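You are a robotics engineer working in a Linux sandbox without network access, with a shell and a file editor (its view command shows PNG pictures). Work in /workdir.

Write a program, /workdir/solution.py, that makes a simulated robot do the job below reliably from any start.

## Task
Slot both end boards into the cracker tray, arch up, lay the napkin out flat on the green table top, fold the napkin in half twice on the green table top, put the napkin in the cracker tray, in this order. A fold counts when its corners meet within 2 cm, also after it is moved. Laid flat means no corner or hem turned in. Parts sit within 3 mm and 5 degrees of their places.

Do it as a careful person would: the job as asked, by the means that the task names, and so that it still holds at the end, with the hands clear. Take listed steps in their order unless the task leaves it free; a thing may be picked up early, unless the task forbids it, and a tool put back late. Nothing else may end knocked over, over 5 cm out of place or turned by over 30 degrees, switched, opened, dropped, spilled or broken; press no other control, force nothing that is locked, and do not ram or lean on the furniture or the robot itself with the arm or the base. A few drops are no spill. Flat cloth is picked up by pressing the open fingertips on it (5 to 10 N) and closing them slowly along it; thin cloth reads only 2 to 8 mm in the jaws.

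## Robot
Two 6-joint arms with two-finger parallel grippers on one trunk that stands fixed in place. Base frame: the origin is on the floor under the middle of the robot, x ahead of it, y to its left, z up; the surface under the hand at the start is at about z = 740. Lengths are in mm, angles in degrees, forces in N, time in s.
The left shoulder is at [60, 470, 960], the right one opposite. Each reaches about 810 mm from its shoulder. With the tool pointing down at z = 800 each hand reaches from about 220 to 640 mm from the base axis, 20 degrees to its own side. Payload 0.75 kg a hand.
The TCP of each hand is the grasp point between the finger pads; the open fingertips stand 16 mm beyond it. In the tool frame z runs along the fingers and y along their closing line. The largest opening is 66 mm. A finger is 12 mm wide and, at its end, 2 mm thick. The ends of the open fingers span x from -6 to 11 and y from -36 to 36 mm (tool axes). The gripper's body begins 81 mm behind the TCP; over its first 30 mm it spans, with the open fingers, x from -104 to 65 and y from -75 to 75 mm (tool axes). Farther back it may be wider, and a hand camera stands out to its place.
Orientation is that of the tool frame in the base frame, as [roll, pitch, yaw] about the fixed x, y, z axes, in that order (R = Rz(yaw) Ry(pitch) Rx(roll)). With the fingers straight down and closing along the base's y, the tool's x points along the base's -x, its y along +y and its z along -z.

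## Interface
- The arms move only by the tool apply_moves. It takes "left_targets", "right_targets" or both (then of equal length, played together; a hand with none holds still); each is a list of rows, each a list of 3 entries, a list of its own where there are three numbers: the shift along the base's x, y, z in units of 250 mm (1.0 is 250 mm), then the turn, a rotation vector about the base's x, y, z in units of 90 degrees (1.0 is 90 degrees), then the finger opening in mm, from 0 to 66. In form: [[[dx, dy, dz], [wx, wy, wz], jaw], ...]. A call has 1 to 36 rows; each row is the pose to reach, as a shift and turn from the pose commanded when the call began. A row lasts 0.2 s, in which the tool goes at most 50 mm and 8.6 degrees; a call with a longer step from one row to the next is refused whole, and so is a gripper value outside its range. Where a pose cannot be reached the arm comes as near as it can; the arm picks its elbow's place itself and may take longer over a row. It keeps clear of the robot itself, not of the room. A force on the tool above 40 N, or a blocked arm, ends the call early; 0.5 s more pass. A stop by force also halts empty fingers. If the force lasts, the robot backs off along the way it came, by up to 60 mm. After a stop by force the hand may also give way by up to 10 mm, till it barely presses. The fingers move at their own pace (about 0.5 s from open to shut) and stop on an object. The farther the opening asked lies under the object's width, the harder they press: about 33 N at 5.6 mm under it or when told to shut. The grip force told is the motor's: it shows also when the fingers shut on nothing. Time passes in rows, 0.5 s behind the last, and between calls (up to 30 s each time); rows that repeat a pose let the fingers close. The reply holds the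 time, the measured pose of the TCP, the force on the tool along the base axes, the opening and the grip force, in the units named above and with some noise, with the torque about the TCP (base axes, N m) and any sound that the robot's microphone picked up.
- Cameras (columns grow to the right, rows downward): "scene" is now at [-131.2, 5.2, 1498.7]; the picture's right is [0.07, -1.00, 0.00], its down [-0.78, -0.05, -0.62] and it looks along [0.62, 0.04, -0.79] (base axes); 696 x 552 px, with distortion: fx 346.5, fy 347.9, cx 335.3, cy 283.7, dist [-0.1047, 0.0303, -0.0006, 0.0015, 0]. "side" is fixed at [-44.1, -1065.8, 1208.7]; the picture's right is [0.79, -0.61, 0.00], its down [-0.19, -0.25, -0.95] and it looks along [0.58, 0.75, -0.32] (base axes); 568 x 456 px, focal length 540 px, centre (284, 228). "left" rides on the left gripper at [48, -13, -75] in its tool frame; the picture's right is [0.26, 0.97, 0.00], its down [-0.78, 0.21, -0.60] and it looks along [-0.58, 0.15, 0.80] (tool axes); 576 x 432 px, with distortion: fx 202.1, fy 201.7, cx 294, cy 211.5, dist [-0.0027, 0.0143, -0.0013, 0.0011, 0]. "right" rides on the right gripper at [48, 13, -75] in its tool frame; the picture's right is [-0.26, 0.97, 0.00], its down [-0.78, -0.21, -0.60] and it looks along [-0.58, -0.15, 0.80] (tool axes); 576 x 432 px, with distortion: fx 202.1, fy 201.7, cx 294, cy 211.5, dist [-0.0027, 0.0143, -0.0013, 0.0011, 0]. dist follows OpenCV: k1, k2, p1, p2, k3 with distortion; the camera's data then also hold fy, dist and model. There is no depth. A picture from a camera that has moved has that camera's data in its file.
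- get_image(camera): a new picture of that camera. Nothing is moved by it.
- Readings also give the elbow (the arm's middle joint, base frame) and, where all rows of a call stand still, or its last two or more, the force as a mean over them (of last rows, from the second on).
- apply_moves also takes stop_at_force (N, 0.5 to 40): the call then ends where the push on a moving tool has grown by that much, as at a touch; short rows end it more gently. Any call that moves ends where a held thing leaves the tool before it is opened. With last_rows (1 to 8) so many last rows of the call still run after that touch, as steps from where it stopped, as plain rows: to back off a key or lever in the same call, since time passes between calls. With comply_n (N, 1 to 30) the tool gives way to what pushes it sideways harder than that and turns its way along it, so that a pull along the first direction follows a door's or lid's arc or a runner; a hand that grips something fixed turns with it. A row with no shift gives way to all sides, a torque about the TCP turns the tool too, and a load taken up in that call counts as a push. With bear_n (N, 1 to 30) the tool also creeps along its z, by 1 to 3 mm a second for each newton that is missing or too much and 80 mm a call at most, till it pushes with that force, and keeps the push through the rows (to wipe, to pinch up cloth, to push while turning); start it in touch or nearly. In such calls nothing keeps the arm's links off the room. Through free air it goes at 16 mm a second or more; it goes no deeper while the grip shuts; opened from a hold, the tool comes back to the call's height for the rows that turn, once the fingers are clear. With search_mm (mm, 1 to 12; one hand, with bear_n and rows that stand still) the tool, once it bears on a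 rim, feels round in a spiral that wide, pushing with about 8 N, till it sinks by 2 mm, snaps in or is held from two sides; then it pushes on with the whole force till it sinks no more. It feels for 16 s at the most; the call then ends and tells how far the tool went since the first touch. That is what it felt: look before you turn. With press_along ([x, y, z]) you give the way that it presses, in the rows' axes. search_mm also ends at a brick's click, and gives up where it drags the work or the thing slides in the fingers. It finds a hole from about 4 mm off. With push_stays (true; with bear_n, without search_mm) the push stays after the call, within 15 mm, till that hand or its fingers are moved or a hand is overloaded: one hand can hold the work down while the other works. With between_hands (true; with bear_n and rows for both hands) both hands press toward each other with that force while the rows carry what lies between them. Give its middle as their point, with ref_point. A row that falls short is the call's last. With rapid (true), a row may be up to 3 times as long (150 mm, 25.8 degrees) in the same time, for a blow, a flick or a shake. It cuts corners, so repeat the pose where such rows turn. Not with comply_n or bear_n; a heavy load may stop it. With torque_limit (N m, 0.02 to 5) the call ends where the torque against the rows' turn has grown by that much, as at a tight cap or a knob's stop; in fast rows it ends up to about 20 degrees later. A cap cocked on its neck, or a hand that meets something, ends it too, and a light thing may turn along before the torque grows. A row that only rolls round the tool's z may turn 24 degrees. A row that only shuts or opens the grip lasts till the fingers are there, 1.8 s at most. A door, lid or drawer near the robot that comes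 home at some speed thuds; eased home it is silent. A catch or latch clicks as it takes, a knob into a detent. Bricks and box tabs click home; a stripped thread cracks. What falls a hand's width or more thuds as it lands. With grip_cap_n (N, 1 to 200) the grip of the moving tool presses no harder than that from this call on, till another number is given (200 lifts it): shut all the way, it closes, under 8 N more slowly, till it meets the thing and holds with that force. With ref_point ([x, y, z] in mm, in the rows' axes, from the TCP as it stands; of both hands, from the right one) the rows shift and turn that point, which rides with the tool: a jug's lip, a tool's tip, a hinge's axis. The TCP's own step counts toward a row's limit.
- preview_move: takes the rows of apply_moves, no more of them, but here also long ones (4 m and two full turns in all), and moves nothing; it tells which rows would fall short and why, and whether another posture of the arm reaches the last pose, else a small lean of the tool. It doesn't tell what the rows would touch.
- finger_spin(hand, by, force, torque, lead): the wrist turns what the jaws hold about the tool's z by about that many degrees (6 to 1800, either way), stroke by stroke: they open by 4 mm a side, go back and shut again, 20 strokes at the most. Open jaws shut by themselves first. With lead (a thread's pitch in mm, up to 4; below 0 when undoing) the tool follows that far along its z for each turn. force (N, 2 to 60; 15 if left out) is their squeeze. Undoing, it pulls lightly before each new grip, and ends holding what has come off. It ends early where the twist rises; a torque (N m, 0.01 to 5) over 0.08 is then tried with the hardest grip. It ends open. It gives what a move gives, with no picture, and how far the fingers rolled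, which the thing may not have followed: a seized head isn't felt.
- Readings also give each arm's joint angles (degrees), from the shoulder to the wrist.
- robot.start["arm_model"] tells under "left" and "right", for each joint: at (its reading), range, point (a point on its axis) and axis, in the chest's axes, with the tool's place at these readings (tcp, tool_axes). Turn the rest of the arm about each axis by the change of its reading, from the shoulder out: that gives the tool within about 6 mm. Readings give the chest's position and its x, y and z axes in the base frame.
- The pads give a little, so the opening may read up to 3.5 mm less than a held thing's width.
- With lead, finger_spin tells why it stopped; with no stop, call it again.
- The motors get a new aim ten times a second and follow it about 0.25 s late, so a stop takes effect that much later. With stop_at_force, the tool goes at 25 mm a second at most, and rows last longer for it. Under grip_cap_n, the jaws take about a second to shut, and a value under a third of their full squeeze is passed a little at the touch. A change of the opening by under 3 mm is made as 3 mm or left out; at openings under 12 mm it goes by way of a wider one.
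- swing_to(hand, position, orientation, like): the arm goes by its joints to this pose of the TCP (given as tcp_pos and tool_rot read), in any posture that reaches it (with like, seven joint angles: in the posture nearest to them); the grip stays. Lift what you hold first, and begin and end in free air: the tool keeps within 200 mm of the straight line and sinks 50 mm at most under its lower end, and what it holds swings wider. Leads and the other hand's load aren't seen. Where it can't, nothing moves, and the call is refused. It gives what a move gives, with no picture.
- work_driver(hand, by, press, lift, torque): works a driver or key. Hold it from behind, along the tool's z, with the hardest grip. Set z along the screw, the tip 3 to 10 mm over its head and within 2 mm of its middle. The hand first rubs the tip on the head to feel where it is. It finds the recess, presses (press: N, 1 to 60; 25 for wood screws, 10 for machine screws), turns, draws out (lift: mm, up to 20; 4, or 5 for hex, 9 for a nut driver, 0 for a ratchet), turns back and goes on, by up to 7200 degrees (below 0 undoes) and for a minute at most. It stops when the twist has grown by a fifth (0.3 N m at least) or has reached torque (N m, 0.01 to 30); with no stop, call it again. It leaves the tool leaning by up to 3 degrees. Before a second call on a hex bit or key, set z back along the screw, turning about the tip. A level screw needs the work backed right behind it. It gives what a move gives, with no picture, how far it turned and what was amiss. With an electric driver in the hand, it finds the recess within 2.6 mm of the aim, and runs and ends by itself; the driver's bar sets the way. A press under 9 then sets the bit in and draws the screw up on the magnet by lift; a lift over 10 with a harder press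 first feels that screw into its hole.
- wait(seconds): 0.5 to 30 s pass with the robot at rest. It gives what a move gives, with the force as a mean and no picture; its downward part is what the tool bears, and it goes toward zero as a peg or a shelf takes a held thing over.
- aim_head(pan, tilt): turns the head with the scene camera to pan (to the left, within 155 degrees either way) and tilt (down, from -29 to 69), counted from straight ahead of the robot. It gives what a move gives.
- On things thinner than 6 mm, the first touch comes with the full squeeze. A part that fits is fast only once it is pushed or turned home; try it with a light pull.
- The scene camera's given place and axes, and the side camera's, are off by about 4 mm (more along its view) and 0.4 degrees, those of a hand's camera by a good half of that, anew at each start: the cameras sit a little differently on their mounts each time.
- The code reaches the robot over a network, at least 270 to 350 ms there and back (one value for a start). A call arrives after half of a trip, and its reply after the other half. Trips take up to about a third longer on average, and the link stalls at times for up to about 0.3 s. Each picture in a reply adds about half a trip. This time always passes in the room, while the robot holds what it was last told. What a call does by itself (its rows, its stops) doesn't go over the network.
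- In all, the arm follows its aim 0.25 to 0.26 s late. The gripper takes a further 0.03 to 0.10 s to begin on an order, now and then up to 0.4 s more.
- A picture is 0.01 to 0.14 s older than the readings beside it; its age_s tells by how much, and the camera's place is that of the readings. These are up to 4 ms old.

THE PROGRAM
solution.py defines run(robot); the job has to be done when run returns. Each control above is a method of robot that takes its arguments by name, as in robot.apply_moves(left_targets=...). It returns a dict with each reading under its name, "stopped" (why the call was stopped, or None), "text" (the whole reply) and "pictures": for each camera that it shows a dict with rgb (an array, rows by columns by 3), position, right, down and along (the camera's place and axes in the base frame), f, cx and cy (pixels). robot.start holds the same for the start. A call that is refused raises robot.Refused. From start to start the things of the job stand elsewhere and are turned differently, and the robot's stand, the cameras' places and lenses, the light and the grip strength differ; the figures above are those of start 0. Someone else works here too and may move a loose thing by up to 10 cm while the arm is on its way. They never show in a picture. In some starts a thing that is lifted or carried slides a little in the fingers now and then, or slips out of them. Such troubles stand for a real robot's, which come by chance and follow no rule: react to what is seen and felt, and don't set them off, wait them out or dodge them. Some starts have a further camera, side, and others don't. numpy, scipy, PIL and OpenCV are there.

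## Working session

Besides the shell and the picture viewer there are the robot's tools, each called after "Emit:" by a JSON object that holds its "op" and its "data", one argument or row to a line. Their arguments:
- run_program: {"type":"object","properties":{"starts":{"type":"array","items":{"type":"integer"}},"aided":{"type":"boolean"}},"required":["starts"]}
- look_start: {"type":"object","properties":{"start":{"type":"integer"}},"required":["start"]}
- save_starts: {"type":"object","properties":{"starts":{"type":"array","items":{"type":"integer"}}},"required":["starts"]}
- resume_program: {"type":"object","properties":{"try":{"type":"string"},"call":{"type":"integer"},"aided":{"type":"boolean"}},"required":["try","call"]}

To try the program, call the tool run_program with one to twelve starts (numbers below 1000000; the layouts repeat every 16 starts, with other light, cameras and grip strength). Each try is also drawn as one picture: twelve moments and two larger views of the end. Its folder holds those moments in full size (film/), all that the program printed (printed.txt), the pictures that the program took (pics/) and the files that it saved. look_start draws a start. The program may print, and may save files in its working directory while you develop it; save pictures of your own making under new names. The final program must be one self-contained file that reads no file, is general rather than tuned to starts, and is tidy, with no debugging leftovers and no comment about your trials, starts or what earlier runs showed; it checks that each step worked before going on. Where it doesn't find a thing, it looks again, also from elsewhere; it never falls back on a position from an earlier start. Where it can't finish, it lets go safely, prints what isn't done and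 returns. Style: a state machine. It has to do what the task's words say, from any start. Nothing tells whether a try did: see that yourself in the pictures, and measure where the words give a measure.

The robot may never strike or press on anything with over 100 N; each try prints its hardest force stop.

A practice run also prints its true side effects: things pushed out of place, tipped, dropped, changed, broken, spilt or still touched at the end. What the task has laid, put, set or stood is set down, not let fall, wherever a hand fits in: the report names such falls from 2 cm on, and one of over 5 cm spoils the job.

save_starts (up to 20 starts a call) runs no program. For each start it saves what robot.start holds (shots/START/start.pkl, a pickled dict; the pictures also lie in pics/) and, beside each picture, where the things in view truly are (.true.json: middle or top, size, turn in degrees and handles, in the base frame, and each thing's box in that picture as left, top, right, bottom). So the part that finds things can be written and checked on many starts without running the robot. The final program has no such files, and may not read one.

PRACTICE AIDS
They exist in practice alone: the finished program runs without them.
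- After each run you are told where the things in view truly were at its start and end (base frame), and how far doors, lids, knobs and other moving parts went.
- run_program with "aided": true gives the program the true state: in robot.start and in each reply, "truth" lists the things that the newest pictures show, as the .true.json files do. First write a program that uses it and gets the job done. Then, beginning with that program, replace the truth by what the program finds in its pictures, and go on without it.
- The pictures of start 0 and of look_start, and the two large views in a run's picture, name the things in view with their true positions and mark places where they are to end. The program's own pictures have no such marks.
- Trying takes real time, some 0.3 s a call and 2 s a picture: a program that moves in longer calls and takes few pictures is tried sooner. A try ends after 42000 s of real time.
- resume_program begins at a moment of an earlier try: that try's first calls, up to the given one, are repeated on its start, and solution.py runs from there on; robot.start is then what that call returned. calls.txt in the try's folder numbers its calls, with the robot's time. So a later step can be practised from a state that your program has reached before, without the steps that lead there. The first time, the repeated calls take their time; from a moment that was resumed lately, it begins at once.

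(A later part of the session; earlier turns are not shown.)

```bash
cd /workdir; cat src/c_robot.py src/e_reach.py
```

```text
# ---------------------------------------------------------------- the robot

class Setback(Exception):
    """A step did not work out; the state machine looks again and decides what to do."""


JOINT_AXES = (2, 1, 1, 2, 1, 2)
JOINT_GIVE = np.array([0.046, 0.016, 0.021, 0.0, 0.0, 0.0])
PAD_X = 4.2
CAMERA_AT = np.array([48.0, 0.0, -75.0])
BLADE = np.vstack([box([-1.0, 9.4], [0.0, 0.8], [TIP]),
                   [[-17.2, 4.4, -30], [22.5, 4.4, -30], [-13.0, 20.0, -30], [17.4, 23.5, -30]]])
FINGER_COVER = [np.vstack([box([-1, 10], [0, 2], [TIP]), box([-25], [6, 12], [-54]),
                           box([22], [4, 24], [-32]), box([24], [4, 30], [-62])]),
                np.vstack([box([-25, 22], [6, 58], [-70, -40]), box([31], [8, 44], [-70, -46])])]
HAND_COVER = [box([-35, 65], [-78, 78], [-125, -68]), box([-110, 40], [-35, 35], [-215, -100])]


def command_for(q, side):
    """What the soft joints must be told so as to stand at q, on this side (-1 to 1) of their dead bands."""
    upper = rot_y(q[1])
    fore = upper @ rot_y(q[2])
    levers = np.array([upper[0] @ UPPER_ARM, FOREARM * fore[0, 2],
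                       WRIST_TO_TCP * (fore @ rot_z(q[3]) @ rot_y(q[4]))[0, 2]]) / FOREARM
    shoulder, elbow = levers @ [1.0, 0.7, 0.3], levers @ [0.0, 1.0, 0.45]
    return q - [0, shoulder, 0.68 * elbow, 0, 0, 0] + side * [0.25, 0.18 + 0.43 * abs(shoulder), 0.5, 0.15, 0.22, 0.2]


def finger_parts(parts, gap):
    return [(part + [0, gap / 2, 0]) * [1, side, 1] for side in (1, -1) for part in parts]


def tool_pose(point, yaw, lean=0.0, toward=None):
    """The tool with its x toward the bearing yaw and its fingers leaning toward another (or the same) bearing."""
    toward = yaw if toward is None else toward
    return pose(point, turn(-heading(toward + 90) * lean) @ rot_z(yaw + 180) @ rot_y(180))


def tool_yaw(T):
    """The yaw that tool_pose was given for this pose."""
    axis = np.cross(T[:3, 2], -UP)
    return yaw_of(turn(unit(axis) * math.degrees(math.acos(np.clip(-T[2, 2], -1, 1)))) @ T[:3, :3])


def viewing_pose(target, eye, yaw, slant=0.0):
    """The tool with its camera at eye and the target this many degrees off the fingers' line, toward the tool's -x."""
    start = tool_pose((0, 0, 0), yaw, -slant, yaw + 180)[:3, :3]
    have, want = start @ rot_y(-slant)[:, 2], unit(np.asarray(target) - eye)
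    rotation = turn(unit(np.cross(have, want)) * math.degrees(math.acos(np.clip(have @ want, -1, 1)))) @ start
    return pose(eye - rotation @ CAMERA_AT, rotation)


def camera_pose(picture):
    u, _, v = np.linalg.svd(np.column_stack([picture["right"], picture["down"], picture["along"]]))
    return pose(picture["position"], u @ v)


class Arm:
    """One arm: its readings, and what is known about the errors in them."""

    def __init__(self, name, reply):
        self.name, self.jaw = name, 66.0
        self.offsets, self.mount = np.zeros(6), np.eye(4)
        self.side, self.floor, self.pressing = np.zeros(6), 0.0, False
        self.read(reply)

    def read(self, reply):
        rotation = Rotation.from_euler("xyz", reply[self.name + "_tool_rot"], degrees=True).as_matrix()
        self.reading = pose(reply[self.name + "_tcp_pos"], rotation)
        self.gap, self.force = reply[self.name + "_finger_gap"], np.array(reply[self.name + "_force"], float)
        told = np.delete(reply[self.name + "_joint angles"], 2) * ([-1, 1, 1, -1, 1, -1] if self.name == "left" else 1)
        exact = joints_for(self.name, self.reading)
        self.q = exact if exact is not None and np.abs(exact - told).max() < 1.5 else told

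    @property
    def pose(self):
        return forward(self.name, self.q + self.offsets)

    @property
    def tip(self):
        return apply(self.pose, [PAD_X, 0, TIP])

    def joints(self, T):
        q = joints_for(self.name, T)
        if q is None:
            raise Setback(f"a pose is out of the {self.name} arm's reach")
        return q - self.offsets

    def commanded(self):
        """The pose that the arm has been told, which lies inside the table while it bears on that."""
        if not self.pressing:
            return forward(self.name, command_for(self.q, self.side))
        levers = np.array([forward(self.name, self.q + step)[:3, 3] - self.reading[:3, 3] for step in np.eye(6)])
        return forward(self.name, command_for(self.q, np.zeros(6)) - JOINT_GIVE * (levers @ self.force))

    def lead(self, rows):
        """The poses to command for rows of (joint angles, opening), each joint led through its dead band."""
        last, commands = self.q, []
        for q, jaw in rows:
            push = np.clip(np.abs(q - last) / 0.08 - 0.5, 0, 1)
            self.side, last = self.side + push * (np.sign(q - last) - self.side), np.where(push > 0, q, last)
            commands.append((forward(self.name, command_for(q, self.side)), jaw))
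        return commands

    def slack(self, T):
        """Degrees left to the nearest joint's end or the wrist's straight posture; below 0 out of reach."""
        q = joints_for(self.name, T)
        if q is None:
            return -90.0
        q = q - self.offsets
        return min(np.min(q - JOINT_LOW), np.min(JOINT_HIGH - q), q[4] - 8.0)

    def nearest(self, T):
        """This pose, leaning outward as much as it takes to bring it within reach."""
        axis = -heading(bearing(T[:3, 3] - SHOULDER[self.name]) + 90)
        leaning = (pose(T[:3, 3], turn(axis * lean) @ T[:3, :3]) for lean in (0, 4, 8, -8, 14, -14, 22, 32))
        return next((P for P in leaning if self.slack(P) > 1), T)

    def route(self, A, B):
        """Poses from A to B that turn about the vertical, the way that the wrist allows."""
        a, b = self.joints(A), self.joints(B)
        likely = (b - a) @ [1, 0, 0, -0.5, 0, -1]
        swing, poses = likely + wrap(tool_yaw(B) - tool_yaw(A) - likely), [A]
        for part in (0.2, 0.4, 0.6, 0.8):
            T = blend(A @ pose(rotation=A[:3, :3].T @ rot_z(part * swing) @ A[:3, :3]),
                      B @ pose(rotation=B[:3, :3].T @ rot_z((part - 1) * swing) @ B[:3, :3]), part)
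            inward, plain = heading(bearing(SHOULDER[self.name] - T[:3, 3])), a + part * (b - a)
            nearer = (shifted(T, inward * step) for step in (0, 15, 30, 60, 90))
            poses.append(next((P for P in nearer if self.slack(P) > 1 and np.abs(self.joints(P) - plain).max() < 60),
                              forward(self.name, plain + self.offsets)))
        return poses + [B]

    def covers(self):
        """Convex hulls round the arm's links, in the base frame."""
        q = self.q + self.offsets
        upper = pose(SHOULDER[self.name], rot_z(q[0]) @ rot_y(q[1]))
        fore = upper @ pose(UPPER_ARM, rot_y(q[2]))
        return ([apply(upper, box([-35, 35], [-55, 55], [-60, 330])),
                 apply(fore, box([-35, 35], [-50, 50], [-90, 130])), apply(fore, box([-38, 38], [-35, 35], [130, 330]))]
                + [apply(self.pose, part) for part in HAND_COVER + finger_parts(FINGER_COVER, self.gap)])


class Rig:
    """Moves the arms to true poses and takes pictures with calibrated cameras."""

    def __init__(self, robot):
        self.robot = robot
        self.left, self.right = Arm("left", robot.start), Arm("right", robot.start)
        self.head_error, self.head_doubt = np.eye(4), (5.0, 0.4)

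    def call(self, control, **arguments):
        try:
            reply = getattr(self.robot, control)(**arguments)
        except self.robot.Refused as refusal:
            raise Setback(f"{control} was refused: {refusal}") from None
        if "left_tcp_pos" in reply:
            self.left.read(reply)
            self.right.read(reply)
        return reply

    def look(self, arm=None, shift=1.0, twist=0.4):
        """A picture from an arm's camera, or from the scene camera."""
        name = "scene" if arm is None else arm.name
        picture = self.call("get_image", camera=name)["pictures"][name]
        if arm is None:
            shot = Shot(picture, Frame(camera_pose(picture) @ self.head_error, Play(*self.head_doubt)))
        else:
            hand = Frame(arm.pose, Play(shift, twist))
            shot = Shot(picture, Frame(inverse(arm.reading) @ camera_pose(picture) @ arm.mount, parent=hand))
            shot.hand = hand
            for part in finger_parts(FINGER_COVER, arm.gap):
                shot.hide(apply(arm.pose, part), 3)
        for other in (self.left, self.right):
            for part in other.covers() if other is not arm else ():
                shot.hide(part, 2)
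        shot.trim_hidden()
        return shot

    def play(self, tracks, **options):
        """Runs rows (joint angles, opening) per arm, with long steps parted and in as many calls as it takes."""
        pressing, commands = "bear_n" in options, {}
        for arm in tracks:
            arm.pressing &= not pressing
            commands[arm], arm.pressing = [(arm.commanded(), arm.jaw)], pressing
        for rows in zip(*[arm.lead(rows) for arm, rows in tracks.items()]):
            count = math.ceil(max(np.max(np.divide(apart(done[-1][0], T), [48.0, 8.3]), initial=0.1)
                                  for done, (T, _) in zip(commands.values(), rows)))
            for done, (T, jaw) in zip(commands.values(), rows):
                done += [(blend(done[-1][0], T, (k + 1) / count), jaw) for k in range(count)]
        for first in range(0, max(map(len, commands.values())) - 1, 36):
            parts = {arm: rows[first:first + 37] for arm, rows in commands.items()}
            reply = self.call("apply_moves", **options, **{arm.name + "_targets": [
                [((T[:3, 3] - start[:3, 3]) / 250).tolist(), (turn_vector(T[:3, :3] @ start[:3, :3].T) / 90).tolist(), float(jaw)]
                for T, jaw in rows] for arm, ((start, _), *rows) in parts.items()})
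            for arm, rows in parts.items():
                arm.jaw = rows[-1][1]
            if reply["stopped"] or any(apart(arm.reading, rows[-1][0])[0] > 70 for arm, rows in parts.items()):
                break
        return reply

    def move(self, paths, jaw=None, speed=170.0, hold=0, by_joints=False, **options):
        """Moves arms together along paths of true poses, at this many mm a second at most."""
        paths = {arm: [arm.pose] + (path if isinstance(path, list) else [path]) for arm, path in paths.items()}
        tracks = {arm: [] for arm in paths}
        for leg in range(1, len(next(iter(paths.values())))):
            curves = {arm: self.curve(arm, *path[leg - 1:leg + 1], by_joints) for arm, path in paths.items()}
            count = max(self.row_count(arm, curve, speed) for arm, curve in curves.items())
            for arm, curve in curves.items():
                opening = arm.jaw if jaw is None else jaw.get(arm, arm.jaw) if isinstance(jaw, dict) else jaw
                tracks[arm] += [(curve((k + 1) / count), opening) for k in range(count)]
        return self.play({arm: rows + rows[-1:] * hold for arm, rows in tracks.items()}, **options)

    @staticmethod
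    def curve(arm, A, B, by_joints):
        if by_joints:
            a, b = arm.joints(A), arm.joints(B)
            return lambda part: a + part * (b - a)
        return lambda part: arm.joints(blend(A, B, part))

    @staticmethod
    def row_count(arm, curve, speed):
        poses = [forward(arm.name, curve(part)) for part in np.linspace(0, 1, 7)]
        length, angle = 6 * np.max([apart(a, b) for a, b in zip(poses, poses[1:])], axis=0)
        return max(math.ceil(length / min(speed * 0.2, 36.0)), math.ceil(angle / 6.2), 1)

    def settle(self, goals, within=1.5, tries=2):
        """Corrects the arms until they stand this close to their goals."""
        for _ in range(tries):
            off = {arm: T for arm, T in goals.items() if np.dot(apart(arm.pose, T), [1.0, 1.5]) > within}
            if off:
                self.move(off, speed=80)

    def travel(self, goals, jaw=None, height=900.0):
        """Takes arms to poses by way of a safe height."""
        paths = {}
        for arm, goal in goals.items():
            paths[arm] = arm.route(*(self.raised(arm, T, height) for T in (arm.pose, goal))) + [goal]
        reply = self.move(paths, jaw, by_joints=True)
        for arm, goal in goals.items():
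            if reply["stopped"] or apart(arm.pose, goal)[0] > 30:
                raise Setback(f"the {arm.name} arm did not arrive")

    def park(self, *arms):
        """Takes the hands up and aside, out of the scene camera's view of the table."""
        goals = {arm: tool_pose([270, 480 if arm is self.left else -520, 1080], 180) for arm in arms}
        goals = {arm: T for arm, T in goals.items() if apart(arm.pose, T)[0] > 30}
        try:
            if goals:
                self.travel(goals)
        except Setback:
            for arm in goals:
                away = unit((arm.pose[:3, 3] - (self.right if arm is self.left else self.left).pose[:3, 3]) * [0.3, 1, 0])
                self.move({arm: [arm.nearest(shifted(arm.pose, away * step + UP * step / 3)) for step in (45, 90)]})
            for arm, T in goals.items():
                self.travel({arm: T})

    @staticmethod
    def raised(arm, T, height):
        for part in (1.0, 0.75, 0.5, 0.25):
            higher = shifted(T, UP * part * max(height - T[2, 3], 0))
            if arm.slack(higher) > 0:
                return higher
        return T

    def grip(self, arms, jaw, **options):
        """Opens or shuts the fingers where the hands stand."""
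        return self.play({arm: [(arm.q, jaw)] * 2 for arm in arms}, **options)


# ---------------------------------------------------------------- the table at one look, and where the hands can go

PLATFORM_X, PLATFORM_TOP, NEAREST_TOUCH, LOW_THINGS = 176.0, 828.0, 230.0, 68.0
DOWN = [0.0, 0.0, -1.0]
WIDE_GAP, PINCH_GAP, STROKE_GAP = 66.0, 46.0, 12.0


def tip_pose(point, yaw, lean=0.0, toward=None):
    """Like tool_pose, for the point between the fingertips."""
    return tool_pose(point, yaw, lean, toward) @ pose([-PAD_X, 0, -TIP])


def touch_pose(point, yaw, lean, toward, gap):
    """Like tool_pose, for the lowest part of the fingertips."""
    T = tool_pose((0, 0, 0), yaw, lean, toward)
    return shifted(T, point - touch_of(T, gap))


def touch_of(T, gap=0.0):
    ends = apply(T, box([-1.0, 9.4], [-gap / 2, gap / 2], [TIP]))
    return ends[ends[:, 2] < ends[:, 2].min() + 0.3].mean(axis=0)


def tip_of(T):
    return apply(T, [PAD_X, 0, TIP])


def tilt_of(T):
    """By how many degrees the fingertip on the tool's +y side stands higher than the other."""
    return math.degrees(math.asin(T[2, 1]))


def about_tips(T, swing):
    """The pose turned about its fingertips by a rotation vector."""
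    return pose(tip_of(T) + turn(swing) @ (T[:3, 3] - tip_of(T)), turn(swing) @ T[:3, :3])


def tipped(T, angle):
    """The pose with its tilt grown by this angle."""
    return about_tips(T, unit(np.cross(T[:3, 1], UP)) * angle)


def hand_points(gap):
    """Points on the outside of the hand behind the fingertips, in the tool's axes."""
    half, carriers = gap / 2, min(gap / 2 + 56, 75)
    return np.vstack([box([-8, 16], [-half - 11, half + 11], [-5]), box([-17, 23], [-half - 24, half + 24], [-30]),
                      box([-25, 31], [-carriers, 0, carriers], [-48]), box([70], [-25, 0, 25], [-72, -110]),
                      box([-35, -20, 15, 32, 47, 62], [-76, -38, 0, 38, 76], [-78]), box([-35, 62], [-76, 0, 76], [-110]),
                      box([-88, -70, -52], [-35, 0, 35], [-92]), box([-106], [-35, 0, 35], [-92, -130, -170, -215])])


def depth_in(mask):
    """For each cell, how many cells it lies inside the mask; below 0 outside."""
    return ndimage.distance_transform_edt(mask) - ndimage.distance_transform_edt(~mask)


def cloth_mask(shot, chart, z, allowed):
    """The chart's cells that the gingham covers: its yellow checks and what is not green round them."""
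    pixels = chart.pixels(shot, z)
    red, yellow, light = (shot.sample(image, pixels) for image in (shot.red, shot.yellow, shot.light))
    other = (red > 0.095) & (red < 0.42) & (light * np.exp(red) > 0.8) & shot.clear(pixels) & allowed
    checks = other & (yellow > 0.3)
    pale = other & (red < 0.24) & (light > 0.7)
    near = 18 / chart.cell
    other = grown(grown(other, 2), -2)
    parts = patches(grown(checks & grown(pale, near), 1.9 * near) & grown(other, -2))
    if not parts:
        return None
    core = max(parts, key=lambda part: np.sum(part & checks))
    if np.sum(core & checks) * chart.cell ** 2 < 250:
        return None
    return ndimage.binary_fill_holes(grown(core, 3) & other)


class Table:
    """The table top in a picture of the scene camera: the napkin, the free space and the height of all else."""

    def __init__(self, shot, tray):
        self.chart = chart = Chart((60, 960), (-760, 760), 2.0)
        green, top = table_region(shot, chart)
        pixels = chart.pixels(shot, TABLE_Z)
        light, self.yellow = shot.sample(shot.light, pixels), shot.sample(shot.yellow, pixels)
        self.red = shot.sample(shot.rgb[..., 0], pixels) / shot.table_rgb[0]
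        lit = (green & (light > 0.8)).sum(axis=1)
        self.near = chart.x[np.argmax(lit > 0.45 * np.maximum(green.sum(axis=1), 200)), 0]
        top &= chart.x >= self.near
        rim = apply(tray, box([-127, 127], [-130, 130], [0, 45]))
        beside = ~chart.polygon(np.vstack([rim, shot.on_level(shot.pixels(rim))]))
        self.cloth = cloth_mask(shot, chart, TABLE_Z + 1, grown(top, 12) & beside)
        self.stowed = cloth_mask(shot, chart, TABLE_Z + 14, chart.polygon(apply(tray, box([-104, 104], [-104, 104], [0]))))
        free = green | ~shot.clear(pixels) | (False if self.cloth is None else grown(self.cloth, 4))
        free = grown(grown(free, 4), -4) & beside & top
        front = (chart.x < self.near + 8) & (chart.y < chart.y[top].max() - 10)
        self.berth = chart.cell * depth_in(free | front & beside)
        depth = chart.cell * ndimage.distance_transform_edt(~(free | front))
        paper = grown(grown(~free & (self.yellow < -0.09) & (light > 0.85), -3), 24)
        height = np.where(paper | ~top, np.minimum(3.3 * depth, 280), np.minimum(8 * depth, LOW_THINGS))
        height[~beside] = WALL_TOP
        along, aside = np.abs(apply(inverse(tray), chart.place(np.moveaxis(np.indices(height.shape), 0, -1)))[..., :2]).transpose(2, 0, 1)
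        arch = TRAY_FLOOR + np.interp(along, [50, BOARD_HALF], [BOARD_HEIGHT, 36])
        height = np.select([(along < BOARD_HALF) & (np.abs(aside - SLOT_Y) < 4), (along < 112) & (aside < 131), (along < 129) & (aside < 132)],
                           [arch, TRAY_FLOOR, WALL_TOP], height)
        height[chart.x < PLATFORM_X] = PLATFORM_TOP - TABLE_Z
        self.height = TABLE_Z + ndimage.maximum_filter(height, 7)

    def at(self, image, points):
        cells = np.clip(self.chart.cells(points).round().astype(int), 0, np.array(image.shape) - 1)
        return image[cells[..., 0], cells[..., 1]]

    def admits(self, T, gap):
        """Whether a hand at this pose keeps clear of the table and of what stands on it."""
        points = apply(T, hand_points(gap))
        return np.all(points[:, 2] > self.at(self.height, points) + 4)

    def crowding(self, points, margin, front):
        """By how many mm each set of points comes too near to other things, and reaches over this front line."""
        return (np.maximum(margin - self.at(self.berth, points).min(axis=-1), 0),
                np.maximum(front - points[..., 0].min(axis=-1), 0))

    def bears(self, arm, T, gap):
        """The arm's slack for setting the fingertips down in this pose; below 0 if it cannot."""
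        if tip_of(T)[0] < max(NEAREST_TOUCH, self.near + 4):
            return -1.0
        slack = min(arm.slack(T), arm.slack(shifted(T, UP * 45))) - 3
        return slack if slack < 0 or self.admits(T, gap) else -1.0

    def stances(self, arm, point, along, gap=PINCH_GAP, level=0.0):
        """(cost, pose) for both open fingertips on the table about a point, closing along a bearing."""
        found = []
        for yaw, lean in itertools.product((along + 90, along - 90), range(-45, 46, 5)):
            T = touch_pose(np.array([point[0], point[1], TABLE_Z + level]), yaw, lean, yaw, gap)
            slack = self.bears(arm, T, gap)
            if slack > 0:
                found.append(((lean / 25) ** 2 + effort(arm, T, slack), T))
        return found

    def holds(self, arm, point, yaw, last, twist):
        """(cost, pose) for the shut fingertips at a point in the air, as upright as may be, coming from the last pose."""
        found, outward = [], bearing(np.asarray(point) - SHOULDER[arm.name])
        roll, low = arm.joints(last)[5], point[2] < TABLE_Z + 25
        leans = [(0, 0, 0)] + [(0, lean, outward + side) for lean in range(8, 81, 8)
                               for side in (0, -35, 35, -70, 70, -120, 120, 180) if abs(side) < 60 or lean < 40]
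        leans += [(off, lean, yaw + off + side) for lean in range(6, 49, 6) for side in (0, 180)
                  for off in ({0, -twist, twist, -twist / 2, twist / 2} if low else (0,))]
        for off, lean, toward in leans:
            T = tip_pose(point, yaw + off, lean, toward)
            slack = arm.slack(T)
            if slack > 4 and abs(arm.joints(T)[5] - roll) < 120 and self.admits(T, PINCH_GAP if low else STROKE_GAP):
                found.append((lean / 30 + abs(off) / 40 + apart(T, last)[1] / 60 + max(14 - slack, 0) / 4
                              + 2 * (low and askew(T)), T))
        return found

    def carry(self, start, stations, twist=0.0):
        """Paths of poses from the start poses through stations (per arm: fingertip point and yaw), or None."""
        paths, last = {arm: [] for arm in start}, start
        for station in stations:
            found = best_together({arm: self.holds(arm, *station[arm], last[arm], twist) for arm in start}, 12)
            if found is None or any(arm.slack(blend(last[arm], T, part)) < 1
                                    for arm, T in found[1].items() for part in (0.25, 0.5, 0.75)):
                return None
            last = found[1]
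            for arm, T in last.items():
                paths[arm].append(T)
        return paths

    def strokes(self, arm, start, end):
        """(cost, first pose) for fingertips that slide over the table from one point to another."""
        found = []
        outward = bearing(max(start - SHOULDER[arm.name], end - SHOULDER[arm.name], key=np.linalg.norm))
        for off, lean, side in itertools.product((0, -40, 40, -80, 80), range(0, 55, 9), (0, -45, 45, 180)):
            first = touch_pose(start, outward + 180 + off, lean, outward + side, STROKE_GAP)
            slack = self.bears(arm, shifted(first, end - start), STROKE_GAP) if lean or not side else -1.0
            for part in (0, 0.5):
                slack = slack if slack < 0 else min(slack, self.bears(arm, shifted(first, part * (end - start)), STROKE_GAP))
            if slack > 0:
                found.append(((lean / 25) ** 2 + (off / 90) ** 2 + max(11 - slack, 0) / 6, first))
        return found


def effort(arm, T, slack):
    """A cost for a pose near the end of the arm's reach or of its wrist's roll."""
    return max(11 - slack, 0) / 6 + (max(abs(arm.joints(T)[5]) - 100, 0) / 50) ** 2


def askew(T):
    return abs(tilt_of(T)) > 0.6


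def hands_apart(poses, gap):
    if len(poses) < 2:
        return True
    wrists = [apply(T, box([0], [0], [-115, -145, -175, -WRIST_TO_TCP])) for T in poses]
    bodies = [apply(T, hand_points(gap)) for T in poses]
    return math.dist(wrists[0][-1], wrists[1][-1]) > 185 and all(spatial.distance.cdist(a, b).min() > least for a, b, least in (
        (*bodies, 34), (wrists[0], bodies[1], 63), (wrists[1], bodies[0], 63)))


def best_together(options, gap):
    """The cheapest (cost, pose per arm) of each arm's options with which the hands keep apart, or None."""
    lists = [sorted(found, key=lambda option: option[0])[:24] for found in options.values()]
    for choice in sorted(itertools.product(*lists), key=lambda choice: sum(option[0] for option in choice)):
        if hands_apart([option[1] for option in choice], gap):
            return sum(option[0] for option in choice), {arm: option[1] for arm, option in zip(options, choice)}
    return None
```

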